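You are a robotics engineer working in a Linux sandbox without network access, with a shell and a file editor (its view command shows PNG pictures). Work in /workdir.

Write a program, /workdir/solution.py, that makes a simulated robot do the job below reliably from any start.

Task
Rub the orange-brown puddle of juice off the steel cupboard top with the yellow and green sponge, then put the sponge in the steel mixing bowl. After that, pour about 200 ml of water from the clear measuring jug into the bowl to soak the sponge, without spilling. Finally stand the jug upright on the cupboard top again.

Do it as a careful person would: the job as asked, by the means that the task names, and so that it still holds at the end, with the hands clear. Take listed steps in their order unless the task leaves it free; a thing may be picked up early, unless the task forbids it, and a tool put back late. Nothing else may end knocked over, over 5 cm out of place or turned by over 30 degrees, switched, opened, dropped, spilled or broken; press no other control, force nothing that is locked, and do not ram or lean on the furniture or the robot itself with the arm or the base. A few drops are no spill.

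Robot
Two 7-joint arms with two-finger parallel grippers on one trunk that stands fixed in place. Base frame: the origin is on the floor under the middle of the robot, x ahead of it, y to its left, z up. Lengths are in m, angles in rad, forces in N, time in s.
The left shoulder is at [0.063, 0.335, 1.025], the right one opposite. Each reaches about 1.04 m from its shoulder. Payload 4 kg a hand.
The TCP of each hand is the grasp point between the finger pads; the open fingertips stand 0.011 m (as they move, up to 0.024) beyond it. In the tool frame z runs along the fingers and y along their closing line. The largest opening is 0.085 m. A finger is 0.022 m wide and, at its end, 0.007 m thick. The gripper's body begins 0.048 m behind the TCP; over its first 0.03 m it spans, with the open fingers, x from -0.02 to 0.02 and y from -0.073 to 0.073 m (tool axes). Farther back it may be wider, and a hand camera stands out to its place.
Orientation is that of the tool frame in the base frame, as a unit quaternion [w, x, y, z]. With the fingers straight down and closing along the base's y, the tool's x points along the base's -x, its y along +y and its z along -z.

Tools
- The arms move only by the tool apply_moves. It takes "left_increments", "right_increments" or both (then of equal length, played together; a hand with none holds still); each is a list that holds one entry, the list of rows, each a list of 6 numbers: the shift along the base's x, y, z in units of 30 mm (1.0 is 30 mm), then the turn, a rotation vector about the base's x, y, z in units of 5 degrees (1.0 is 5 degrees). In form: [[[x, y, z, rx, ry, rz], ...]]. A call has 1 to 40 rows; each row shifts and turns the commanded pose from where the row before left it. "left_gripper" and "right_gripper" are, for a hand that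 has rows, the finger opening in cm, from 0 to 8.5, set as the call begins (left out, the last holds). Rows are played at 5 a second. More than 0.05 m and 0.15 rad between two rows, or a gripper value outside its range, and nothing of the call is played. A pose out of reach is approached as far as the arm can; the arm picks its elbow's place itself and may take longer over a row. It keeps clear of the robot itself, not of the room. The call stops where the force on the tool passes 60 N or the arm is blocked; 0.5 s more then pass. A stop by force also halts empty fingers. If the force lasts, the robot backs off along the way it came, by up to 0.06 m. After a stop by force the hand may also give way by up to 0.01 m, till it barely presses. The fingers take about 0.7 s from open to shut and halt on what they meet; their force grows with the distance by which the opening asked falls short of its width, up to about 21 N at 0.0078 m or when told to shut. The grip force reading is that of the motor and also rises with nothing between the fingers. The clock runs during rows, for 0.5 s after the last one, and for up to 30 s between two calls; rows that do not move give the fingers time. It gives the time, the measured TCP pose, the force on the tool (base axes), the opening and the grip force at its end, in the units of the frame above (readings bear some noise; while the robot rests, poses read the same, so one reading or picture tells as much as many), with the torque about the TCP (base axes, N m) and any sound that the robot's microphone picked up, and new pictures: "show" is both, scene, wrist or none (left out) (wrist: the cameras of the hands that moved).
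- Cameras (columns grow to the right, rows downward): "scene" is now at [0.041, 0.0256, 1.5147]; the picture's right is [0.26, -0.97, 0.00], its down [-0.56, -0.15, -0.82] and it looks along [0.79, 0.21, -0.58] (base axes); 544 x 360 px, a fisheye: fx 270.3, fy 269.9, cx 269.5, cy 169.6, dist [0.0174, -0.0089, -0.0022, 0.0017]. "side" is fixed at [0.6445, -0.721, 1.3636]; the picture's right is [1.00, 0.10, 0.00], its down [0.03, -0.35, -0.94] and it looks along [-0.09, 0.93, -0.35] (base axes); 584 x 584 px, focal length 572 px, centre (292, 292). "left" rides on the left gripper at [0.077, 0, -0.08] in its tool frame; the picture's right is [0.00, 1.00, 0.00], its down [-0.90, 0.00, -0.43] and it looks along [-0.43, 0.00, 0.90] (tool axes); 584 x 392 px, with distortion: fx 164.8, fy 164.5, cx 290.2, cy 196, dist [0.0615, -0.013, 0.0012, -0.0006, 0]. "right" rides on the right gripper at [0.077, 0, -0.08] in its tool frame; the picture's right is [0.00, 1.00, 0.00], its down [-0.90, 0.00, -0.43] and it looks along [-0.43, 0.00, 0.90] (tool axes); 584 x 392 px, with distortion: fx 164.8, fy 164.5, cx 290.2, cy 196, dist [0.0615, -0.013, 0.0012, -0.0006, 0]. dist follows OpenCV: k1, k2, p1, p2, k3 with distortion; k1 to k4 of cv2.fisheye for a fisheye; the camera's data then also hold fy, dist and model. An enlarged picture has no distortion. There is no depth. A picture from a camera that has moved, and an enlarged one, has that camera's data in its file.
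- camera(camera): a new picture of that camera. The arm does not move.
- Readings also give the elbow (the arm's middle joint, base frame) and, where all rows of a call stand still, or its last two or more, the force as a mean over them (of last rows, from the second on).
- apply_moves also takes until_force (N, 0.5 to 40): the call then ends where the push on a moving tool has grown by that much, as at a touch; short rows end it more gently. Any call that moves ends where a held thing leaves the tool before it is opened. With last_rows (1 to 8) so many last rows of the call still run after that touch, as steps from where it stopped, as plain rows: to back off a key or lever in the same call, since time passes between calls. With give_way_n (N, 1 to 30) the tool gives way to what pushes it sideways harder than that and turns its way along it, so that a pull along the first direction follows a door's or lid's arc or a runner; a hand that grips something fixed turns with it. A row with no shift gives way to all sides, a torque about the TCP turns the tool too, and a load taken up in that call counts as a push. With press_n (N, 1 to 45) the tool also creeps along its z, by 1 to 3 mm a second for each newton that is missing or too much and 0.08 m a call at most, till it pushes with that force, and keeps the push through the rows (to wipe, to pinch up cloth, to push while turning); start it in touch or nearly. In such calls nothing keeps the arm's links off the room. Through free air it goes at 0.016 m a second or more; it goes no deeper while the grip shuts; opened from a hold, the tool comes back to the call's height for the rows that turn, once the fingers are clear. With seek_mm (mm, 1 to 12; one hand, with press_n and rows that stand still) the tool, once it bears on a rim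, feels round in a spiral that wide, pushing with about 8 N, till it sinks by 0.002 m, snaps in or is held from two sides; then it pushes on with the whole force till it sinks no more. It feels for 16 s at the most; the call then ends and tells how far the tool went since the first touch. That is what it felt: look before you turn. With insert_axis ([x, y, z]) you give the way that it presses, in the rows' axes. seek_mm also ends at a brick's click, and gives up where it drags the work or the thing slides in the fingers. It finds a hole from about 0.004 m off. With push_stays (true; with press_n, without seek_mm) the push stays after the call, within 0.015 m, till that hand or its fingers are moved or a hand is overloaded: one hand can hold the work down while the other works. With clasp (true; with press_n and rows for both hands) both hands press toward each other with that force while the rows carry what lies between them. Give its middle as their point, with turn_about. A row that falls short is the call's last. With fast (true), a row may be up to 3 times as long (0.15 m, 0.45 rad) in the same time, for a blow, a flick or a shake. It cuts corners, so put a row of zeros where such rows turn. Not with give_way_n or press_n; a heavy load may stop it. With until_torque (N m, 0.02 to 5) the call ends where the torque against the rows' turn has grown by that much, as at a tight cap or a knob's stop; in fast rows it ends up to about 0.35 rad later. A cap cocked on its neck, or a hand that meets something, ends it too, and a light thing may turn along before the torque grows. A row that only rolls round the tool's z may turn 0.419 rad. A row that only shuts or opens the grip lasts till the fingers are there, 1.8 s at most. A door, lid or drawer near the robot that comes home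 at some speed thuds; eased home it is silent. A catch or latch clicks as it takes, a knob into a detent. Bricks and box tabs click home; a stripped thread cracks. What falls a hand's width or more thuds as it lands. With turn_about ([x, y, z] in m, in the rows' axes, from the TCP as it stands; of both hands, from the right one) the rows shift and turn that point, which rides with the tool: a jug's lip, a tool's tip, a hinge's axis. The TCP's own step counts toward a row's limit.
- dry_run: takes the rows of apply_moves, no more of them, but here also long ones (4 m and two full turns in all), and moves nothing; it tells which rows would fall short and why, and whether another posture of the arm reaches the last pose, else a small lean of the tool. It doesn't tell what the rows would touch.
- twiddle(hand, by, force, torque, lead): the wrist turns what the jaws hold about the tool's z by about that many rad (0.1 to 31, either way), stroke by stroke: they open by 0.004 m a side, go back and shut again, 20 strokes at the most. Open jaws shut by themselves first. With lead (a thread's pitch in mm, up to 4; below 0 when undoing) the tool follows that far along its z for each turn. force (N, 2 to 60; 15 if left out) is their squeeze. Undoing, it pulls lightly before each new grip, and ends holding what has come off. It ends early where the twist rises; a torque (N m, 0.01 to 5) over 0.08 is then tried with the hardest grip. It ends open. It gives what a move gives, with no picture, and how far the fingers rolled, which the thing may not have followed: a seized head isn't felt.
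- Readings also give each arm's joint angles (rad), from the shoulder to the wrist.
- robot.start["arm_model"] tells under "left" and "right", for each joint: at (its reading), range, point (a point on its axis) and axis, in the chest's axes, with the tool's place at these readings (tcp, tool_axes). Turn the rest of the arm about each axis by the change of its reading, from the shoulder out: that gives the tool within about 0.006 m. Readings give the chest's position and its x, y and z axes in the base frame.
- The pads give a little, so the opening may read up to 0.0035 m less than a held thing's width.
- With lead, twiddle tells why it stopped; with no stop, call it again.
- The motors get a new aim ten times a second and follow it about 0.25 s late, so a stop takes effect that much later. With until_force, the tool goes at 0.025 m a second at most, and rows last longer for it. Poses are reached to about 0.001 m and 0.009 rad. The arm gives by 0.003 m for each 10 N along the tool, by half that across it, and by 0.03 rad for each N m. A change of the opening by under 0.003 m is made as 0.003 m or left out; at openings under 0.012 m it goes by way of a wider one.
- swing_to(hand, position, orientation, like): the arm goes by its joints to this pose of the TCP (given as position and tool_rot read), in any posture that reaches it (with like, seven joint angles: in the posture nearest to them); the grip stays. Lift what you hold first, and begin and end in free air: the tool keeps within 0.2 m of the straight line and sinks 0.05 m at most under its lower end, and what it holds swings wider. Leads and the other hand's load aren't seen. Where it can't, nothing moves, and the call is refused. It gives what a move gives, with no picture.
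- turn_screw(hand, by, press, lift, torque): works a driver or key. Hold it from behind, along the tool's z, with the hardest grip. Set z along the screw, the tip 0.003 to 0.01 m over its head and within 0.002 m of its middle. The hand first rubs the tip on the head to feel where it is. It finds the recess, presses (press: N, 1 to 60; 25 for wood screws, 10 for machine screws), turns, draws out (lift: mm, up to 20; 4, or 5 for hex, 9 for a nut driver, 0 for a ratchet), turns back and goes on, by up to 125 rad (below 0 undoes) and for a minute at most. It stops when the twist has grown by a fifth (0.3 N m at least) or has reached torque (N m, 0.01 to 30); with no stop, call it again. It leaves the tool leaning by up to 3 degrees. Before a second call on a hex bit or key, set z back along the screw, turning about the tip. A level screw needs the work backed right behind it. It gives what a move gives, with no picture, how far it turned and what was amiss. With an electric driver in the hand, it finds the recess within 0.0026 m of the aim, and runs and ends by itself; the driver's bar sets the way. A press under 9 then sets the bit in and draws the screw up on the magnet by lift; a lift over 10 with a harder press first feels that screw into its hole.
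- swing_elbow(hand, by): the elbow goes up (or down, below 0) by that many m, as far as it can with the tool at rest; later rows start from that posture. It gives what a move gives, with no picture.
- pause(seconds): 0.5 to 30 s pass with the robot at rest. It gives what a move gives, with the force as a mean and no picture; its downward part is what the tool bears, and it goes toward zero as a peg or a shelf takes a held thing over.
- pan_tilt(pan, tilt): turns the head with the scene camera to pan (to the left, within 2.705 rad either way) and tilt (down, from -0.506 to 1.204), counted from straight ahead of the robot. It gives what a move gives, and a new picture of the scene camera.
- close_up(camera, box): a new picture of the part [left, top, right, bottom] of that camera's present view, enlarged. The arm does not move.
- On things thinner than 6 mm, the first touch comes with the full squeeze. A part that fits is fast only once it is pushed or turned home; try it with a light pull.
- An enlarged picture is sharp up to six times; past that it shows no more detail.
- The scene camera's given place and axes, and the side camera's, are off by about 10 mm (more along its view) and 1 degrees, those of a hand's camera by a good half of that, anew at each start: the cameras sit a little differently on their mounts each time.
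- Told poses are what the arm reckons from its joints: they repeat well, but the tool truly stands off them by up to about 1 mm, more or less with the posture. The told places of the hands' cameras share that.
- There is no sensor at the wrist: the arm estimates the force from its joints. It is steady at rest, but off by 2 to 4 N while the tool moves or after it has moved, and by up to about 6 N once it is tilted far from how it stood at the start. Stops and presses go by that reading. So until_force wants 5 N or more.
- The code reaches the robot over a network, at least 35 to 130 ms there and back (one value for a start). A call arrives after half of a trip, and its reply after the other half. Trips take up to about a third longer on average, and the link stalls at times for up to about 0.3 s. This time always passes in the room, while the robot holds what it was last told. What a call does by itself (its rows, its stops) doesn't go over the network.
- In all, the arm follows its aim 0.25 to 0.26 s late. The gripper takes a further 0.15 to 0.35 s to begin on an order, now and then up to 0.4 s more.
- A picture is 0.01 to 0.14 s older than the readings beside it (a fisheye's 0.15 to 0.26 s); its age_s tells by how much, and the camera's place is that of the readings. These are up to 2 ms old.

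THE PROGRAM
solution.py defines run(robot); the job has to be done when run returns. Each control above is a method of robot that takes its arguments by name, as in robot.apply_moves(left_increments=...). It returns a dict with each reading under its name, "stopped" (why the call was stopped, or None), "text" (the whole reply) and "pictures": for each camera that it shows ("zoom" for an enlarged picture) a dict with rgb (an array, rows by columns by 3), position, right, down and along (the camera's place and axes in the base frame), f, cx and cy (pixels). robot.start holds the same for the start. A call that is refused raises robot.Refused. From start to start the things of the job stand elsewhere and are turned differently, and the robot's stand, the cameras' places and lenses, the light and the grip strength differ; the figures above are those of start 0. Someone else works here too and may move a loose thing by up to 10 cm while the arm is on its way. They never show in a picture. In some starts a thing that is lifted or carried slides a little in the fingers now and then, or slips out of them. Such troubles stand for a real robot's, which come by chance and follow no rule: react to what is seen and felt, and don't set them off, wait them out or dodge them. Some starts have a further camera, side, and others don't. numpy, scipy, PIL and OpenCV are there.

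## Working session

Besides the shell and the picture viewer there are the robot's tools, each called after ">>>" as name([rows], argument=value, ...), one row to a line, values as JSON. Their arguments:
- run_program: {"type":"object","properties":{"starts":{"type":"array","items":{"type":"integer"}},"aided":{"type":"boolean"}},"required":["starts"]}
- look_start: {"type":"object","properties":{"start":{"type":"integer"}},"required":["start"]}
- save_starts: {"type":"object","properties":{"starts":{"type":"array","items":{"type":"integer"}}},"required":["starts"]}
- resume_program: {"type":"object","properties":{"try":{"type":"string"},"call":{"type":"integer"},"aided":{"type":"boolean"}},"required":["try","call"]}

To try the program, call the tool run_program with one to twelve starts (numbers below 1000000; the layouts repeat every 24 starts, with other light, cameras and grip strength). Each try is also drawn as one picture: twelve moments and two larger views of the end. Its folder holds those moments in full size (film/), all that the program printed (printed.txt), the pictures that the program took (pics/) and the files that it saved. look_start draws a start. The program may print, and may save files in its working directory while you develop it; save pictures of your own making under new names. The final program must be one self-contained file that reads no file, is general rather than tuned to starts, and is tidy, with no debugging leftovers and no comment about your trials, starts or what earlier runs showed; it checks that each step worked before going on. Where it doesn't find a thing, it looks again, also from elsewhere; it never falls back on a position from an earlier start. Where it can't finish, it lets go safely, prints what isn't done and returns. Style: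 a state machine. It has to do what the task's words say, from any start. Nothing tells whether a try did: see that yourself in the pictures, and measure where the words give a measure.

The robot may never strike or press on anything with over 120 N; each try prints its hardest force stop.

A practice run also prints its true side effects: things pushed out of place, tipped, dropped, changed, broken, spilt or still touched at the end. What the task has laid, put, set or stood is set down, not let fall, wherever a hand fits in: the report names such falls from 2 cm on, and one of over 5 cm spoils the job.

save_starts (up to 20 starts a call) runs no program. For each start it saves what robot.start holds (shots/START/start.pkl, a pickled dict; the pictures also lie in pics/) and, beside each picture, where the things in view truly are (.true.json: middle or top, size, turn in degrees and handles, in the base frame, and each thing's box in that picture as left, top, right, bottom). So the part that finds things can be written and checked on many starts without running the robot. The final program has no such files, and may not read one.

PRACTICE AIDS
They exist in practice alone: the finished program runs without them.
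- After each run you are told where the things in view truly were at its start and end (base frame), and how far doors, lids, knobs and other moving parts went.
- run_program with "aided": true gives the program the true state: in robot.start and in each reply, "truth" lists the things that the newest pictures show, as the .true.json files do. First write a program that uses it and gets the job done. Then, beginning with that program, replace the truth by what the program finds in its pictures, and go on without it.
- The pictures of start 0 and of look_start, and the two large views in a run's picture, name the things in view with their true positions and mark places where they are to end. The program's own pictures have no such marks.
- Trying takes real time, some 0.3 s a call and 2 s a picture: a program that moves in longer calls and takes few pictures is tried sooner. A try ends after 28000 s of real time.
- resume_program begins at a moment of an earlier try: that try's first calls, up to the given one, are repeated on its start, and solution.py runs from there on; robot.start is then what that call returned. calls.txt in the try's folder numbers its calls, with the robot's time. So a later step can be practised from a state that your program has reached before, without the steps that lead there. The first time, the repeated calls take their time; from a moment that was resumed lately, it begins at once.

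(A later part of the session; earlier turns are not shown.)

```bash
cd /workdir && ls && wc -l src/* && cat build.py && cat dev.py && cat src/a_geometry.py
```

```text
_all.py
brief.py
build.py
data.py
dev.py
exp
lib.py
mont.py
moved.py
pics
runs
shots
solution.py
src
start0
summ.py
v
  231 src/a_geometry.py
  222 src/b_vision.py
  142 src/b_vision2.py
  227 src/c_planning.py
  300 src/c_routes.py
  182 src/d_driver.py
   78 src/e_eyes.py
  380 src/f_states.py
 1762 total
"""build.py          -> final solution.py (NOTE lines stripped)
   build.py dev ...  -> with dev hooks and further files"""
import sys,glob,re
src=''.join(open(p).read() for p in sorted(glob.glob('/workdir/src/*.py')))
if sys.argv[1:2]==['dev']:
    src+=''.join(open(p).read() for p in ['/workdir/dev.py']+sys.argv[2:])
else:
    src=re.sub(r'(?m)^ *NOTE\(.*\n','',src)
compile(src,'solution.py','exec')
open('/workdir/solution.py','w').write(src)
print(len(src.splitlines()),'lines')


# ---- DEV HOOKS
import pickle as _pickle, time as _time, traceback as _tb
np.set_printoptions(precision=3, suppress=True, linewidth=200)
_T, _S = {}, dict(n=0, body=None, log=None, views=[])
_call = Body.call
def _spy(self, control, **k):
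    _S['body'] = self
    r = _call(self, control, **k); _S['n'] += 1
    for t in r.get('truth', []) or []:
        old = _T.get(t['name']); _T[t['name']] = t
        if old and 'centre' in t and np.linalg.norm(np.subtract(t['centre'], old['centre'])) > 0.012:
            _w('   truth: %s %s -> %s yaw %s' % (t['name'], old['centre'], t['centre'], t.get('yaw')))
    if control in ('apply_moves', 'swing_to'):
        h = k.get('hand') or ('left' if 'left_increments' in k else 'right')
        rows = k.get(h + '_increments')
        _w('   #%d %.1f %s %s n=%s %s p=%s w=%.4f F=%s q=%s %s' % (_S['n'], r['time_s'], control[:5], h[0], rows and len(rows[0]),
           {a: b for a, b in k.items() if a in ('until_force', 'press_n', h + '_gripper')} or '', np.array(r[h + '_position']), r[h + '_width'],
           np.array(r[h + '_contact_force']).round(0), np.array(r[h + '_joint angles']).round(2), r['stopped'] or ''))
        for line in r['text'].splitlines():
            if any(w in line for w in ('sound', 'short', 'thud', 'heard')): _w('      text: ' + line[:200])
    job = _S.get('job')
    if job and job.held and r.get('pictures') and control != 'close_up':
        for t in r.get('truth', []) or []:
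            if t['name'] == ('sponge' if job.held == 'sponge' else 'measuring jug'):
                tool = self.pose(job.hand).inverse()
                _w('inhand %s %s %s' % (job.held, _mm(tool.apply(t['centre'])), (_mm(tool.apply(t['handles'][0])), t['tilt']) if 'handles' in t else ''))
    for cam, p in (r.get('pictures') or {}).items():
        _w('   #%d picture %s %s' % (_S['n'], control, k.get('camera', '')))
        _S['views'].append(dict(n=_S['n'], camera=k.get('camera', 'scene'), pic=dict(p), truth=dict(_T), state=_S.get('state'), fix={c: f and (f.p, f.R) for c, f in self.camera_fix.items()},
                                now={a: b for a, b in self.now.items() if a not in ('pictures', 'text', 'truth')}))
    return r
Body.call = _spy
def _w(s):
    if _S['log'] is None: _S['log'] = open('log.txt', 'w')
    _S['log'].write(s + '\n'); _S['log'].flush()
def _mm(v): return (np.asarray(v) * 1000).round(1)
def NOTE(tag, *a):
    try:
        if tag == 'state':
            _S['state'] = a[0]; _S['job'] = a[1]; _w('== %s  t=%.0f call=%d' % (a[0], a[1].body.now['time_s'], _S['n']))
        elif tag == 'sponge':
            cam, f, fit = a; s = 'sponge %s fit %.2f' % (cam, fit)
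            if f:
                s += ' at %s yaw %.0f size %s' % (f.pose.p, f.pose.yaw / DEG, f.size)
                if 'sponge' in _T: s += ' err %s' % _mm((f.pose.p - _T['sponge']['centre'])[:2])
            _w(s)
        elif tag == 'bowl':
            cam, p, fit, seen = a; s = 'bowl %s %s fit %.2f seen %.2f' % (cam, p, fit, seen)
            if 'steel mixing bowl' in _T: s += ' err %s' % _mm((p - _T['steel mixing bowl']['centre'])[:2])
            _w(s)
        elif tag == 'jug':
            cam, j = a[:2]; s = 'jug %s %s yaw %.1f tilt %.1f fit %.2f level %.4f (%.0f ml) wfit %.2f' % (cam, j.pose.p, j.pose.yaw / DEG, j.pose.tilt / DEG, j.fit, j.level, water_volume(j.level), j.water_fit)
            if len(a) > 2: s += ' | moved %s %s' % (_mm(j.pose.p - a[2].p), (turn_of(a[2].R.T @ j.pose.R) / DEG).round(1))
            if 'measuring jug' in _T:
                t = _T['measuring jug']; s += ' | err handle %s centre %s yaw %.1f truetilt %s' % (_mm(j.pose.apply([-0.0945, 0, 0.08]) - t['handles'][0]), _mm(j.pose.apply([-0.0145, 0, 0.072]) - t['centre']), wrap(j.pose.yaw - np.pi - t['yaw'] * DEG) / DEG, t.get('tilt'))
            _w(s)
        elif tag == 'gauge':
            _w('gauge %.0f ml wfit %.2f' % (a[0], a[1]))
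        elif tag == 'top':
            s = 'top %s %.1f' % (a[0].p, a[0].yaw / DEG)
            if 'steel cupboard top' in _T: s += ' err %s' % _mm((a[0].apply([0.288, 0, 0]) - _T['steel cupboard top']['top'])[:2])
            _w(s)
        elif tag == 'peak':
            _w('peak told %.2f' % (a[0].last_tilt / DEG))
        else:
            _w(tag + ' ' + ' '.join(str(np.round(x, 3)) if isinstance(x, (float, np.ndarray)) else str(x) for x in a))
    except Exception:
        _w('NOTE failed ' + _tb.format_exc()[-300:])
PEAK = False
_run = run
def run(robot):
    for t in robot.start.get('truth', []) or []: _T[t['name']] = t
    try:
        _run(robot)
    except Exception:
        _w(_tb.format_exc()); print(_tb.format_exc()[-500:])
    finally:
        _pickle.dump(dict(views=_S['views'], start={k: v for k, v in robot.start.items() if k != 'pictures'}), open('views.pkl', 'wb'))
"""Wipe up the juice, put the sponge in the bowl, pour 200 ml on it, stand the jug down.

Parts: geometry and cameras, finding things, planning, driving the robot, the state machine.
Lengths are in m and angles in rad, in the base frame; volumes are in ml.
"""
import collections
import functools
import itertools

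import cv2
import numpy as np
from scipy import ndimage
from scipy.optimize import brentq, least_squares
from scipy.spatial.transform import Rotation

# ------------------------------------------------------------------ sizes of the things

TOP_Z = 0.90                                # the cupboard top
TOP_LENGTH, TOP_DEPTH, TOP_APRON = 1.59, 0.576, 0.03
SPONGE = np.array([0.090, 0.060, 0.032])
SPONGE_GREEN = 0.008                        # the green layer begins so far above the middle
BOWL_R, BOWL_H = 0.128, 0.125
BOWL_WALL = np.array([[0.0, 0.004], [0.045, 0.004], [0.075, 0.020], [0.100, 0.048],
                      [0.115, 0.085], [0.122, 0.122], [0.130, 0.125]])   # radius, height

# The jug's frame: origin under its axis, x toward the spout, z up.
JUG_H, JUG_RIM_R = 0.144, 0.060
JUG_OUTSIDE, JUG_INSIDE = (0.057, 0.0510), (0.0435, 0.0495)     # radius as a polynomial of the height
JUG_FLOOR = 0.005
JUG_LIP = np.array([0.072, 0.0, JUG_H])
SPOUT_HALF_ANGLE = 0.58
HANDLE_HALF_WIDTH, HANDLE_HALF_THICKNESS = 0.011, 0.0054
HANDLE_LINE = np.array([(-r, 0, 0.132) for r in np.linspace(0.063, 0.085, 6)] + [(-0.0924, 0, 0.126)]
                       + [(-0.0922 - 0.0365 * z, 0, z) for z in np.linspace(0.118, 0.035, 20)])

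# The edges of an open finger's pad that its hand's camera sees, in mm in the tool frame.
PAD_EDGES = [((11.4, 42.5, -26.9), (11.4, 42.5, 4)), ((11.4, 47.7, -26.9), (11.4, 47.7, 4)),
             ((-11.9, 42.5, -26.9), (-11.9, 42.5, 2)), ((-5, 42.5, 11.3), (5, 42.5, 11.3)),
             ((-10, 42.5, -25.5), (10, 42.5, -25.5)), ((11.4, 43.5, -26.9), (11.4, 46.7, -26.9)),
             ((9.4, 43.5, 9.5), (9.4, 46.7, 9.5))]

POUR_ML = 200.0
HEAD = np.array([0.0, 0.0, 1.53])           # the point that the head turns about
HANDS = ("left", "right")
UP = np.array([0.0, 0.0, 1.0])
DEG = np.pi / 180


# ------------------------------------------------------------------ geometry

def unit(v):
    v = np.asarray(v, float)
    return v / np.maximum(np.linalg.norm(v, axis=-1, keepdims=True), 1e-12)


def heading(angle):
    """Level unit vector(s) at this angle from the base's x."""
    angle = np.asarray(angle, float)
    return np.stack([np.cos(angle), np.sin(angle), np.zeros_like(angle)], -1)


def bearing(v):
    return np.arctan2(v[..., 1], v[..., 0])


def wrap(angle, period=2 * np.pi):
    return (angle + period / 2) % period - period / 2


def turn(vector):
    """Rotation matrix of a rotation vector."""
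    return Rotation.from_rotvec(np.asarray(vector, float)).as_matrix()


def turn_of(matrix):
    """Rotation vector of a rotation matrix."""
    return Rotation.from_matrix(matrix).as_rotvec()


def at_height(point, z):
    return np.array([point[0], point[1], z], float)


def level_distance(a, b):
    return float(np.hypot(a[0] - b[0], a[1] - b[1]))


def circle(radius, z, count):
    return heading(np.linspace(0, 2 * np.pi, count, endpoint=False)) * radius + UP * z


class Pose:
    """A place and its axes (as columns)."""

    def __init__(self, p, R=None):
        self.p = np.asarray(p, float)
        self.R = np.eye(3) if R is None else np.asarray(R, float)

    def __mul__(self, other):
        return Pose(self.R @ other.p + self.p, self.R @ other.R)

    def inverse(self):
        return Pose(-self.R.T @ self.p, self.R.T)

    def apply(self, points):
        return np.asarray(points, float) @ self.R.T + self.p

    def shifted(self, shift):
        return Pose(self.p + shift, self.R)

    def back(self, distance):
        """Drawn back along its own z."""
        return Pose(self.p - distance * self.R[:, 2], self.R)

    def angle_to(self, other):
        return float(np.arccos(np.clip((np.sum(self.R * other.R) - 1) / 2, -1, 1)))

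    def is_near(self, other, distance, angle):
        return np.linalg.norm(self.p - other.p) < distance and self.angle_to(other) < angle

    @property
    def yaw(self):
        return float(bearing(self.R[:, 0]))

    @property
    def tilt(self):
        return float(np.arccos(np.clip(self.R[2, 2], -1, 1)))


def standing(place, yaw):
    """The pose of a thing that stands upright on the top."""
    return Pose(at_height(place, TOP_Z), turn(UP * yaw))


def aim(azimuth, pitch):
    """Tool axes that point along azimuth and down by pitch, the camera on the upper side."""
    z = heading(azimuth) * np.cos(pitch) - UP * np.sin(pitch)
    x = heading(azimuth) * np.sin(pitch) + UP * np.cos(pitch)
    return np.column_stack([x, np.cross(z, x), z])


# ------------------------------------------------------------------ cameras

class View:
    """One picture with its camera. `fix` corrects the camera's told place, in its own axes."""

    def __init__(self, picture, camera, fix=None):
        self.camera = camera
        self.rgb = np.ascontiguousarray(picture["rgb"], np.uint8)
        self.height, self.width = self.rgb.shape[:2]
        axes = np.column_stack([picture["right"], picture["down"], picture["along"]])
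        self.told = Pose(picture["position"], turn(turn_of(axes)))
        self.pose = self.told if fix is None else self.told * fix
        self.f = np.array([picture["f"], picture.get("fy", picture["f"])], float)
        self.centre = np.array([picture["cx"], picture["cy"]], float)
        self.model = picture.get("model")
        self.dist = np.array(picture.get("dist", np.zeros(5)), float)
        self.hidden = np.zeros((self.height, self.width), bool)    # covered by the robot
        self.grey = cv2.cvtColor(self.rgb, cv2.COLOR_RGB2GRAY).astype(np.float32)
        self.pixels = np.dstack(np.meshgrid(np.arange(self.width), np.arange(self.height)))

    def _bend(self, x, y):
        k1, k2, p1, p2, k3 = self.dist
        r2 = np.minimum(x * x + y * y, 3.6)
        scale = 1 + r2 * (k1 + r2 * (k2 + r2 * k3))
        return scale, 2 * p1 * x * y + p2 * (r2 + 2 * x * x), p1 * (r2 + 2 * y * y) + 2 * p2 * x * y

    def _fisheye_scale(self, angle):
        return 1 + sum(k * angle ** (2 * i + 2) for i, k in enumerate(self.dist))

    def project(self, points):
        """Pixels of points; far outside the picture for what the camera can't see."""
        q = (np.asarray(points, float) - self.pose.p) @ self.pose.R
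        x, y, z = q[..., 0], q[..., 1], q[..., 2]
        if self.model == "fisheye":
            r = np.maximum(np.hypot(x, y), 1e-9)
            angle = np.arctan2(r, z)
            scale = angle * self._fisheye_scale(np.minimum(angle, 1.3)) / r
            x, y = x * scale, y * scale
        else:
            x, y = x / np.maximum(z, 1e-4), y / np.maximum(z, 1e-4)
            if self.model == "radial":
                scale, dx, dy = self._bend(x, y)
                x, y = x * scale + dx, y * scale + dy
        pixels = np.stack([x, y], -1) * self.f + self.centre
        return np.where((z > 0.005)[..., None], np.clip(pixels, -9000, 9000), -9000.0)

    def rays(self, pixels):
        u, v = np.moveaxis((np.asarray(pixels, float) - self.centre) / self.f, -1, 0)
        x, y, z = u, v, np.ones_like(u)
        if self.model == "fisheye":
            angle = bent = np.maximum(np.hypot(u, v), 1e-9)
            for _ in range(6):
                angle = bent / self._fisheye_scale(angle)
            x, y, z = u * np.sin(angle) / bent, v * np.sin(angle) / bent, np.cos(angle)
        elif self.model == "radial":
            for _ in range(10):
                scale, dx, dy = self._bend(x, y)
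                x, y = (u - dx) / scale, (v - dy) / scale
        return unit(np.stack([x, y, z], -1) @ self.pose.R.T)

    def on_level(self, pixels, z):
        """Where the pixels' rays meet the level plane at z."""
        rays = self.rays(pixels)
        return self.pose.p + rays * ((z - self.pose.p[2]) / np.minimum(rays[..., 2], -1e-3))[..., None]

    def sample(self, image, pixels):
        """Values of an image of this view's size at any array of pixels."""
        flat = pixels.reshape(-1, 2).astype(np.float32)
        grid = np.resize(flat, (-(-len(flat) // 1024), 1024, 2))
        values = cv2.remap(image, grid, None, cv2.INTER_LINEAR, borderMode=cv2.BORDER_REPLICATE)
        return values.reshape((-1,) + image.shape[2:])[:len(flat)].reshape(pixels.shape[:-1] + image.shape[2:])

    def sees(self, pixels):
        """Which pixels lie in the picture and are not covered by the robot."""
        u, v = np.moveaxis(np.rint(pixels).astype(int), -1, 0)
        inside = (u >= 2) & (u < self.width - 2) & (v >= 2) & (v < self.height - 2)
        return inside & ~self.hidden[np.clip(v, 0, self.height - 1), np.clip(u, 0, self.width - 1)]

    def pixel_size(self, point):
        """The length that a pixel covers at that point."""
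        return float(np.linalg.norm(np.asarray(point) - self.pose.p) / self.f[0])

    def hide(self, centres, radii):
        """Marks the pixels whose rays meet one of these spheres."""
        v, u = np.mgrid[0:self.height:4, 0:self.width:4]
        rays = self.rays(np.stack([u + 1.5, v + 1.5], -1))
        offsets = centres - self.pose.p
        reach = np.sqrt(np.maximum((offsets ** 2).sum(1) - radii ** 2, 1e-6))
        met = (rays @ offsets.T > reach).any(-1)
        self.hidden |= np.kron(met, np.ones((4, 4), bool))[:self.height, :self.width]
```

```bash
cd /workdir && cat src/f_states.py
```

```text
# ------------------------------------------------------------------ the state machine

STEPS = ("wipe the juice up", "put the sponge in the bowl", "pour the water", "stand the jug on the top")
WIPED, STOWED, POURED, STOOD = STEPS
HELD_WIDTH = {"sponge": (0.002, 0.05), "jug": (0.005, 0.018), "rim": (0.001, 0.012)}
FIRM_ON_SPONGE = 0.014              # a narrower grip has only a corner of it
STEADY = dict(step=0.018, spin=0.055)       # the pace with water in the hand
RUB_FORCE = 8.0
POUR_STAGES_ML, POUR_TOLERANCE_ML = (135.0, 197.0, POUR_ML), 14.0
MOST_VISITS, MOST_WIPES = 20, 4


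class Job:
    """What is known and done so far. Each state is a method that returns the next state."""

    def __init__(self, robot):
        self.world = World()
        self.body = Body(robot, self.world)
        self.planner = Planner(self.body.arms, self.world)
        self.eyes = Eyes(self.body, self.planner)
        self.done, self.visits, self.giving_up = set(), collections.Counter(), False
        self.hand, self.opening = HANDS[0], OPEN        # the hand at work, and how wide it lets go
        self.held, self.hold = None, None
        self.view = None            # the head's picture from the last survey
        self.puddle = None          # where the juice was at first
        self.juice = None           # what is still to be wiped
        self.sponge = None
        self.jug_home = None        # where the jug is to be stood
        self.jug_goals = None       # poses to which it may be turned
        self.full = None            # what it held before the first pour
        self.volume = None          # what it held when it was last read
        self.azimuth = None         # the way in which it pours
        self.last_tilt = None       # how far it was tilted in the last pour
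        self.just_poured = False    # whether that was since it was last read

    def enter(self, state):
        """Runs one state and returns the next, or None at the end."""
        NOTE('state', state.__name__, self)
        self.visits[state] += 1
        if self.visits[state] > MOST_VISITS:
            return None if self.giving_up else self.give_up
        try:
            return state()
        except Setback as setback:
            print(f"{state.__name__}: {setback}")
            return self.give_up if isinstance(setback, Missing) and not self.giving_up else self.recover

    # ---- what the states have in common

    def joints(self):
        return self.body.joints(self.hand)

    def pose(self):
        return self.body.pose(self.hand)

    def move(self, *poses, **options):
        self.body.move(self.hand, poses, **options)

    def holds(self, thing):
        least, most = HELD_WIDTH[thing]
        return least < self.body.width(self.hand) < most

    def check_held(self):
        if not self.holds(self.held):
            raise Setback(f"the {self.held} is no longer in the hand")

    def go_for(self, plan, opening):
        """Brings the plan's hand to where it first looks at the thing."""
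        self.hand, self.opening = plan.hand, opening
        self.body.take_up(plan)
        self.body.grip(self.hand, opening)

    def reach_in(self, plan, close_look=True):
        """Puts the fingers around the thing if they are in line with it; else brings them in line for another look."""
        high, near, grasp = plan.poses[:3]
        last_look = near if close_look else high
        if self.pose().is_near(last_look, 0.012, 8 * DEG):
            self.move(near, rest=1, within=0.003)
            self.move(grasp, step=0.005, until_force=12, within=0.004)
            return True
        on_the_way = any(self.pose().is_near(pose, 0.04, 20 * DEG) for pose in (high, near))
        self.move(last_look if on_the_way else high, rest=1)
        return False

    def close_on(self, thing):
        self.body.grip(self.hand, SHUT)
        if not self.holds(thing):
            raise Setback(f"the fingers missed the {thing}")

    def set_down(self, pose):
        """Lowers the load till it touches, about at that pose of the tool, and lets go."""
        self.move(pose.shifted(UP * 0.025), **STEADY)
        self.check_held()
        for _ in range(2):
            if not self.body.feel_down(self.hand, pose.shifted(-UP * 0.006), 6) or self.pose().p[2] < pose.p[2] + 0.005:
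                break
        self.body.grip(self.hand, self.opening)
        self.held = None

    def bowl_was_moved(self):
        thought, self.world.bowl = self.world.bowl, self.eyes.bowl_again(self.hand)
        return level_distance(thought, self.world.bowl) > 0.025

    def withdraw(self):
        """Takes the empty hand out from among the things."""
        here = self.pose()
        if here.p[2] < TOP_Z + 0.19:
            plan = best_plan(self.planner.withdraw(self.hand, self.joints(), self.opening))
            free, high = plan.poses if plan else (here.back(0.07), here.back(0.07).shifted(UP * 0.12))
            self.move(free, step=0.012)
            self.move(high)

    # ---- getting to know the place

    def begin(self):
        for hand in HANDS:
            self.eyes.calibrate_hand(hand, self.body.now["pictures"][hand])
        return self.look_around

    def look_around(self):
        for hand in HANDS:
            self.body.park(hand)
            if self.body.camera_fix[hand] is None:
                self.eyes.calibrate_hand(hand, self.body.picture(hand))
        self.view, self.world.top = self.eyes.top()
        self.world.posts = find_posts(self.view, self.world.top)
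        self.juice = self.eyes.search("juice", find_puddle, self.view)
        return self.measure_puddle

    def measure_puddle(self):
        self.eyes.calibrate_head(self.juice.mean(0))
        self.puddle = self.juice = self.eyes.search("juice", find_puddle, self.body.look_at(self.juice.mean(0)))
        NOTE('puddle', self.puddle.mean(0), len(self.puddle))
        return self.survey

    def survey(self):
        """With both hands empty and out of the way, sees where everything stands."""
        world, view = self.world, self.eyes.head_view()
        world.top = find_top(view) or world.top
        world.posts, world.bare, self.view = find_posts(view, world.top), find_bare(view, world.top), view
        NOTE('top', world.top)
        world.jug = self.eyes.search("jug", self.eyes.find_jug, view).upright
        if POURED in self.done:
            self.done.add(STOOD)
            return self.finish
        world.bowl = self.eyes.search("bowl", find_bowl, view)
        if self.juice is None and STOWED not in self.done and sponge_in_bowl(view, world.top, world.bowl):
            self.done.add(STOWED)
        return self.fetch_jug if STOWED in self.done else self.fetch_sponge

    def go_on(self):
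        """Picks the next state by what the hand holds."""
        if self.held == "jug":
            return self.stand_jug
        if self.held == "sponge":
            if self.giving_up or self.body.width(self.hand) < FIRM_ON_SPONGE:
                return self.lay_sponge
            return self.stow_sponge if self.juice is None else self.wipe
        if self.giving_up:
            return self.finish
        return self.look_around if self.puddle is None else self.survey

    # ---- the sponge

    def fetch_sponge(self):
        sponge = self.eyes.search("sponge", find_sponge, self.view)
        plans = [plan for hand in HANDS for plan in self.planner.fetch_sponge(hand, sponge, self.juice)]
        self.go_for(needed(plans, "reach the sponge"), OPEN)
        return self.grip_sponge

    def grip_sponge(self):
        self.sponge = find_sponge(self.body.look(self.hand), self.world.top)
        if self.sponge is None:
            raise Setback("the sponge is not before the hand")
        plan = needed(self.planner.fetch_sponge(self.hand, self.sponge, self.juice, self.joints()), "take the sponge")
        if not self.reach_in(plan):
            return self.grip_sponge
        self.close_on("sponge")
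        self.held, self.hold = "sponge", plan.hold
        self.move(plan.poses[3], step=0.015, rest=2)
        self.check_held()
        return self.go_on

    def wipe(self):
        plan = best_plan(self.planner.wipe(self.hand, self.joints(), self.hold, self.sponge.size[0], self.juice))
        if plan is None:
            return self.lay_sponge
        self.move(*plan.poses[:2], plan.strokes[0].shifted(UP * 0.005))
        self.check_held()
        self.body.rub(self.hand, plan.strokes, RUB_FORCE)
        self.move(plan.poses[-1], step=0.02, within=0.015)
        return self.check_top

    def check_top(self):
        self.check_held()
        middle = self.puddle.mean(0)
        self.move(*needed(self.planner.uncover(self.hand, self.joints(), self.hold, middle), "uncover the top").poses)
        view = self.body.enlarge(self.body.look_at(middle), middle + circle(0.12, 0, 12))
        left = [patch for patch in find_juice(view, self.world.top, 0.06) if level_distance(patch.mean(0), middle) < 0.1]
        NOTE('left', [len(patch) for patch in left], view.sees(view.project(self.puddle)).mean())
        if sum(map(len, left)) > 8:
            self.juice = np.vstack(left)
        elif view.sees(view.project(self.puddle)).mean() > 0.9:
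            self.done.add(WIPED)
        if WIPED in self.done or self.visits[self.check_top] >= MOST_WIPES:
            self.juice = None
            self.world.bare = np.vstack([self.world.bare, self.puddle[::len(self.puddle) // 6]])
        self.check_held()
        return self.go_on

    def stow_sponge(self):
        plan = best_plan(self.planner.stow(self.hand, self.joints(), self.hold))
        if plan is None or (plan.cost > RELAY_COST and not self.visits[self.lay_sponge]):
            return self.lay_sponge
        self.move(*plan.poses[:2], rest=1)
        self.check_held()
        if self.bowl_was_moved():
            return self.go_on
        plan = needed(self.planner.stow(self.hand, self.joints(), self.hold), "put the sponge in the bowl")
        self.move(plan.poses[1])
        self.set_down(plan.poses[2])
        self.move(plan.poses[4], step=0.025, rest=1)
        if sponge_in_bowl(self.body.look(self.hand), self.world.top, self.world.bowl):
            self.done.add(STOWED)
        return self.go_on

    def lay_sponge(self):
        """Lays the sponge on the top, to be taken anew by the hand that suits best."""
        plan = needed(self.planner.relay(self.hand, self.joints(), self.hold, self.sponge.size), "lay the sponge down")
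        self.move(*plan.poses[:2])
        self.set_down(plan.poses[2])
        self.move(plan.poses[4])
        return self.go_on

    # ---- the jug

    def see_jug(self):
        jug = self.eyes.find_jug(self.body.look(self.hand), self.world.top, self.world.jug)
        if jug is None:
            raise Setback("the jug is not before the hand")
        self.world.jug = jug.upright
        return jug

    def fetch_jug(self):
        plan = best_plan([plan for hand in HANDS for plan in self.planner.take_handle(hand, self.world.jug)])
        if plan is None or (plan.cost > AWKWARD and not self.visits[self.fetch_rim]):
            return self.fetch_rim
        self.go_for(plan, AT_HANDLE)
        return self.grip_jug

    def fetch_rim(self):
        self.jug_goals = self.planner.handy_poses(self.world.jug)
        plans = [plan for hand in HANDS for plan in self.planner.shift_jug(hand, self.world.jug, self.jug_goals)]
        if not plans and self.visits[self.fetch_rim] == 1:
            return self.fetch_jug
        self.go_for(needed(plans, "reach the jug"), AT_RIM)
        return self.turn_jug

    def turn_jug(self):
        """Draws the jug nearer by its rim and turns it, so that its handle can be taken."""
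        jug = self.see_jug().upright
        plan = needed(self.planner.shift_jug(self.hand, jug, self.jug_goals, self.joints()), "take the jug's rim")
        if not self.reach_in(plan, close_look=False):
            return self.turn_jug
        self.close_on("rim")
        self.move(*[pose.shifted(UP * 0.003) for pose in plan.poses[2:-2]], plan.poses[-3], step=0.007, spin=0.05)
        self.body.grip(self.hand, AT_RIM)
        self.world.jug = plan.goal
        self.move(*plan.poses[-2:], step=0.02)
        return self.go_on

    def grip_jug(self):
        """Reads the water in the standing jug and, while more is to be poured, takes it by its handle."""
        jug = self.see_jug()
        if jug.water_fit < CLEAR_FIT:
            raise Setback("the jug's water is not to be seen")
        self.volume, self.just_poured = water_volume(jug.level), False
        if self.last_tilt is None:
            self.full = self.volume
        NOTE('gauge', self.volume, jug.water_fit)
        if self.full - self.volume > POUR_ML - POUR_TOLERANCE_ML:
            self.done.add(POURED)
            self.withdraw()
            return self.go_on
        plan = needed(self.planner.take_handle(self.hand, jug.upright, self.joints()), "take the jug's handle")
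        if not self.reach_in(plan):
            return self.grip_jug
        self.close_on("jug")
        self.held, self.hold = "jug", plan.hold
        self.jug_home = standing((plan.poses[3] * plan.hold.inverse()).p, jug.upright.yaw)
        self.move(*plan.poses[3:5], step=0.01)
        return self.carry_jug

    def carry_jug(self):
        self.check_held()
        plan = needed(self.planner.pour(self.hand, self.joints(), self.hold), "pour with this grip")
        self.azimuth = plan.azimuth
        self.move(*plan.poses[:2], **STEADY)
        self.check_held()
        return self.carry_jug if self.bowl_was_moved() else self.pour

    def pour(self):
        """Tilts the jug till it holds no more than is to stay in it, and rights it again.

        The first pour stays well short. What it leaves tells how the tilt has to be corrected.
        """
        def tilt_to(end, **options):
            begin = (self.pose() * self.hold.inverse()).tilt
            self.move(*[self.planner.pouring(self.hold, self.azimuth, tilt)
                        for tilt in np.linspace(begin, end, int(abs(end - begin) / (3 * DEG)) + 2)], **options)

        late = 0.0 if self.last_tilt is None else max(self.last_tilt - brim_tilt(self.volume), -6 * DEG)
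        wanted = next(ml for ml in POUR_STAGES_ML if ml > self.full - self.volume + 30 or ml == POUR_ML)
        peak = brim_tilt(self.full - wanted) + late
        NOTE('pour', self.full, self.volume, wanted, late / DEG, peak / DEG)
        try:
            tilt_to(brim_tilt(self.volume) + late - 5 * DEG, **STEADY)
            tilt_to(peak - 1.2 * DEG, spin=0.015, rest=5)
            tilt_to(peak, spin=0.008, rest=18)
        finally:
            self.last_tilt, self.just_poured = (self.pose() * self.hold.inverse()).tilt, True
            NOTE('peak', self)
            tilt_to(0.0, **STEADY)
        return self.stand_jug

    def stand_jug(self):
        self.check_held()
        plan = needed(self.planner.stand_jug(self.hand, self.joints(), self.hold, self.jug_home), "stand the jug down")
        self.move(*plan.poses[:2], **STEADY)
        self.set_down(plan.poses[2])
        self.world.jug = plan.goal
        self.move(*[pose.shifted(-UP * 0.003) for pose in plan.poses[2:4]], step=0.005)     # lets a leaning jug settle
        self.move(plan.poses[4], step=0.012, rest=1)
        if self.just_poured:
            return self.grip_jug
        self.withdraw()
        return self.go_on

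    # ---- setbacks and the end

    def recover(self):
        """Keeps what is still held; else frees the hand. From now on other routes get their chance."""
        self.planner.whim += 0.3
        if not (self.held and self.holds(self.held)):
            self.held = None
            self.body.grip(self.hand, self.opening)
            self.withdraw()
        self.body.raise_elbow(self.hand)
        return self.go_on

    def give_up(self):
        self.giving_up = True
        self.visits.clear()
        return self.recover

    def finish(self):
        for hand in HANDS:
            self.body.park(hand)
        return None


def needed(plans, purpose):
    """The best of the plans; there has to be one."""
    if not plans:
        raise Setback(f"no way to {purpose}")
    return best_plan(plans)


def run(robot):
    job = Job(robot)
    state = job.begin
    while state is not None:
        state = job.enter(state)
    if POURED in job.done:
        print(f"Poured about {job.full - job.volume:.0f} ml.")
    for step in STEPS:
        if step not in job.done:
            print("Not done:", step)
```

```bash
cd /workdir && cat src/d_driver.py src/e_eyes.py
```

```text
# ------------------------------------------------------------------ driving the robot

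SWING_PIECE = np.array([1.2, 0.8, 1.5, 0.8, 2.5, 1.2, 7.0])     # the most that each joint turns in one swing
TUCKED = np.array([0.05, 0.0, 1.2, 0.0, 1.89])                  # joints 2 to 6: the hand high and near the shoulder
PARKED = {"left": 2.0, "right": -2.0}                           # the azimuth in which a tucked arm is out of the way


class Setback(Exception):
    """A step did not go as planned."""


class Missing(Setback):
    """A thing was not found from anywhere."""


class Body:
    """The robot's controls in metres and poses. Every move is checked for arrival."""

    def __init__(self, robot, world):
        self.robot, self.world, self.now = robot, world, robot.start
        self.arms = {hand: Arm(robot.start, hand) for hand in HANDS}
        self.camera_fix = {}

    def call(self, control, **arguments):
        try:
            reply = getattr(self.robot, control)(**arguments)
        except self.robot.Refused as refusal:
            raise Setback(f"{control} was refused ({refusal})") from refusal
        if "left_position" in reply:
            self.now = reply
        return reply

    def pose(self, hand):
        w, x, y, z = self.now[hand + "_tool_rot"]
        return Pose(self.now[hand + "_position"], Rotation.from_quat([x, y, z, w]).as_matrix())

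    def joints(self, hand):
        return np.array(self.now[hand + "_joint angles"], float)

    def width(self, hand):
        return self.now[hand + "_width"]

    def rows(self, hand, poses, step, spin):
        rows, here = [], self.pose(hand)
        for pose in poses:
            shift, rotation = pose.p - here.p, turn_of(pose.R @ here.R.T)
            count = max(1, int(np.ceil(max(np.linalg.norm(shift) / step, np.linalg.norm(rotation) / spin))))
            rows += [np.concatenate([shift / 0.03, rotation / (5 * DEG)]) / count] * count
            here = pose
        return [row.tolist() for row in rows]

    def play(self, hand, rows, opening=None, **options):
        """Plays rows; returns why they were stopped, or None."""
        if opening is not None:
            options[hand + "_gripper"] = round(opening * 100, 2)
        for i in range(0, len(rows), 40):
            stopped = self.call("apply_moves", **{hand + "_increments": [rows[i:i + 40]]}, **options)["stopped"]
            if stopped:
                return stopped
        return None

    def is_at(self, hand, pose, within):
        return self.pose(hand).is_near(pose, within, 4 * DEG)

    def move(self, hand, poses, step=0.035, spin=0.12, opening=None, rest=0, within=0.008, **options):
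        """Goes straight through the poses, by `step` m and `spin` rad a row at the most."""
        stopped = self.play(hand, self.rows(hand, poses, step, spin) + [[0.0] * 6] * rest, opening, **options)
        if stopped:
            raise Setback(f"the {hand} hand was stopped ({stopped})")
        if not self.is_at(hand, poses[-1], within):
            raise Setback(f"the {hand} hand fell short")

    def feel_down(self, hand, pose, force):
        """Goes slowly toward the pose; tells whether it touched something on the way."""
        return bool(self.play(hand, self.rows(hand, [pose], 0.003, 0.02), until_force=force))

    def rub(self, hand, poses, force):
        """Presses down with that force and keeps it while going level through the poses."""
        press = dict(press_n=force, insert_axis=[0, 0, -1])
        stopped = self.play(hand, [[0.0] * 6] * 6, **press)
        height = self.pose(hand).p[2]
        level = [Pose(at_height(pose.p, height), pose.R) for pose in poses]
        stopped = stopped or self.play(hand, self.rows(hand, level, 0.013, 0.05), **press)
        if stopped:
            raise Setback(f"the rubbing was stopped ({stopped})")

    def grip(self, hand, opening):
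        if abs(self.width(hand) - opening) > 0.003:
            self.play(hand, [[0.0] * 6] * 7, opening)

    def raise_elbow(self, hand):
        if self.arms[hand].swivel(self.joints(hand)[None])[0] > 0.6:
            self.call("swing_elbow", hand=hand, by=0.1)

    def swing(self, hand, q):
        """Goes by the joints to the posture q, in pieces that keep the tool near its arc."""
        arm, begin = self.arms[hand], self.joints(hand)
        if np.abs(q - begin).max() < 0.4 and self.is_at(hand, arm.tool_at(q), 0.015):
            return
        count = int(np.ceil((np.abs(q - begin) / SWING_PIECE).max()))
        for like in np.linspace(begin, q, count + 1)[1:]:
            pose = arm.tool_at(like)
            x, y, z, w = Rotation.from_matrix(pose.R).as_quat().tolist()
            stopped = self.call("swing_to", hand=hand, position=pose.p.tolist(), orientation=[w, x, y, z],
                                like=like.tolist())["stopped"]
            if stopped or not self.is_at(hand, pose, 0.02):
                raise Setback(f"the {hand} arm's swing did not arrive ({stopped})")

    def tucked(self, hand, azimuth, roll):
        """The tucked posture that points that way, with this reading of the last joint."""
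        return np.append((np.append(azimuth, TUCKED) * self.arms[hand].sign[:6]), roll)

    def ways_up(self, hand, q):
        """Ways from the posture q to a tucked one: at once, or the arm first and then the wrist."""
        arm = self.arms[hand]
        azimuth = bearing(arm.forward(q[None])[2][0, 5] - arm.shoulder)
        tucked = self.tucked(hand, np.clip(azimuth, *sorted([PARKED[hand], -0.3 * PARKED[hand]])), q[6])
        return [[tucked], [np.append(tucked[:4], q[4:]), tucked]]

    def travel(self, hand, q):
        """Swings the empty hand to the posture q: straight if that is short and clear, else tucked."""
        arm, here = self.arms[hand], self.joints(hand)
        routes = [[q]] if abs(q[0] - here[0]) < 0.9 else []
        routes += [up + down[::-1] + [q] for up in self.ways_up(hand, here) for down in self.ways_up(hand, q)]
        for route in routes:
            way = np.vstack([np.linspace(a, b, 30) for a, b in zip([here] + route, route)])
            gaps = self.world.clearance(*arm.spheres(way, hand_spheres(self.width(hand))))
            if gaps.min() > min(0.04, gaps[0], gaps[-1]) - 0.01:
                for posture in route:
                    self.swing(hand, posture)
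                return
        raise Setback(f"no clear way for the {hand} arm")

    def park(self, hand):
        q = self.tucked(hand, PARKED[hand], self.joints(hand)[6])
        if np.linalg.norm(self.arms[hand].tool_at(q).p - self.pose(hand).p) > 0.03:
            self.travel(hand, q)

    def take_up(self, plan):
        """Brings a hand to the beginning of its plan, with the other arm out of the way."""
        self.park(other(plan.hand))
        self.travel(plan.hand, plan.q)

    def view_of(self, picture, camera):
        view = View(picture, camera, self.camera_fix.get(camera))
        for hand, arm in self.arms.items():
            spheres = hand_spheres(self.width(hand))
            if hand == camera:
                spheres = spheres[(spheres[:, 2] > -0.09) & (spheres[:, 0] < 0.05)]
                view.hide(self.pose(hand).apply(spheres[:, :3]), spheres[:, 3] + 0.002)
            else:
                centres, radii = arm.spheres(self.joints(hand)[None], spheres, 10)
                view.hide(centres[0], radii + 0.008)
        return view

    def picture(self, camera):
        return self.call("camera", camera=camera)["pictures"][camera]

    def look(self, camera):
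        return self.view_of(self.picture(camera), camera)

    def look_at(self, point, aside=0.0, lower=0.0):
        """Turns the head to a point, or past it by these angles, and takes its picture."""
        line = point - HEAD
        return self.turn_head(bearing(line) + aside, np.arctan2(-line[2], np.hypot(line[0], line[1])) + lower)

    def turn_head(self, pan, tilt):
        reply = self.call("pan_tilt", pan=float(np.clip(pan, -2.7, 2.7)), tilt=float(np.clip(tilt, -0.5, 1.2)))
        return self.view_of(reply["pictures"]["scene"], "scene")

    def enlarge(self, view, points):
        """A close-up of the part of the camera's present view that holds the points."""
        pixels = view.project(points)
        middle = (pixels.min(0) + pixels.max(0)) / 2
        half = np.maximum(np.ptp(pixels, axis=0) / 2, 20)
        box = np.clip([middle - half, middle + half], 0, [view.width, view.height]).astype(int)
        if np.diff(box, axis=0).min() < 20:
            raise Setback("the thing is out of the camera's view")
        reply = self.call("close_up", camera=view.camera, box=box.ravel().tolist())
        return self.view_of(reply["pictures"]["zoom"], view.camera)


# ------------------------------------------------------------------ looking, and looking again

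JUG_BOX = np.vstack([circle(0.115, 0, 12), circle(0.115, JUG_H, 12)])
CLEAR_FIT = 0.4
HEAD_TURNS = ((0, 0), (-0.8, -0.35), (-1.1, 0.3), (1.1, 0.3), (0.8, -0.35))     # they put a thing in each corner


class Eyes:
    """Takes the pictures in which things are found. Where one fails, it looks from elsewhere."""

    def __init__(self, body, planner):
        self.body, self.world, self.planner = body, body.world, planner

    def calibrate_hand(self, hand, picture):
        """Sets a hand's camera right by a picture of its open fingers."""
        self.body.camera_fix[hand] = hand_camera_fix(View(picture, hand), self.body.pose(hand))

    def calibrate_head(self, place):
        """Sets the head's camera right: the puddle, near that place, has to stay put as the head turns."""
        views = [self.body.look_at(place, *offset) for offset in HEAD_TURNS]
        patches = [find_puddle(view, self.world.top) for view in views]
        self.body.camera_fix["scene"] = head_camera_fix(place, [
            (view, patch.mean(0)) for view, patch in zip(views, patches)
            if patch is not None and level_distance(patch.mean(0), place) < 0.1])

    def top(self):
        """A view of the head that shows the top, and the top's pose."""
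        for pan in (self.body.now["head pan, tilt"][0], 0.0, 0.7, -0.7, 1.4, -1.4):
            view = self.body.turn_head(pan, 0.7)
            top = find_top(view)
            if top is not None:
                return view, top
        raise Missing("the cupboard top is not to be seen")

    def head_view(self, along=0.0):
        for hand in HANDS:
            self.body.park(hand)
        return self.body.look_at(self.world.top.apply([TOP_DEPTH / 2, along, 0]))

    def other_views(self):
        for along in (-0.35, 0.35):
            yield self.head_view(along)
        for along in (0.0, -0.3, 0.3):
            plan = best_plan(self.planner.overlook(self.world.top.apply([TOP_DEPTH / 2, along, 0])))
            if plan:
                self.body.take_up(plan)
                yield self.body.look(plan.hand)

    def search(self, name, find, view):
        """What `find` finds in this view or, with both hands empty, in any other."""
        for view in itertools.chain([view], self.other_views()):
            found = find(view, self.world.top)
            if found is not None:
                return found
        raise Missing(f"the {name} is not to be seen")

    def find_jug(self, view, top, guess=None):
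        """The standing jug: about at the guessed pose, else anywhere in a camera's present view."""
        if guess is not None:
            jug = fit_jug(self.body.enlarge(view, guess.apply(JUG_BOX)), guess, 0.01, 0.002, 0.5 * DEG)
            NOTE('jug', view.camera, jug, guess)
            if jug.fit > CLEAR_FIT:
                return jug
        for place in jug_candidates(view, top):
            jug = fit_jug(self.body.enlarge(view, place + JUG_BOX), standing(place, 0), 0.012, 0.004, 1 * DEG, True)
            NOTE('jug', view.camera, jug)
            if jug.fit > CLEAR_FIT:
                return jug
        return None

    def bowl_again(self, hand):
        """The bowl's place, by the head's camera and that hand's together."""
        place = find_bowl_again([self.body.look_at(self.world.bowl), self.body.look(hand)], self.world.bowl)
        if place is None:
            raise Setback("the bowl is not to be seen")
        return place
```

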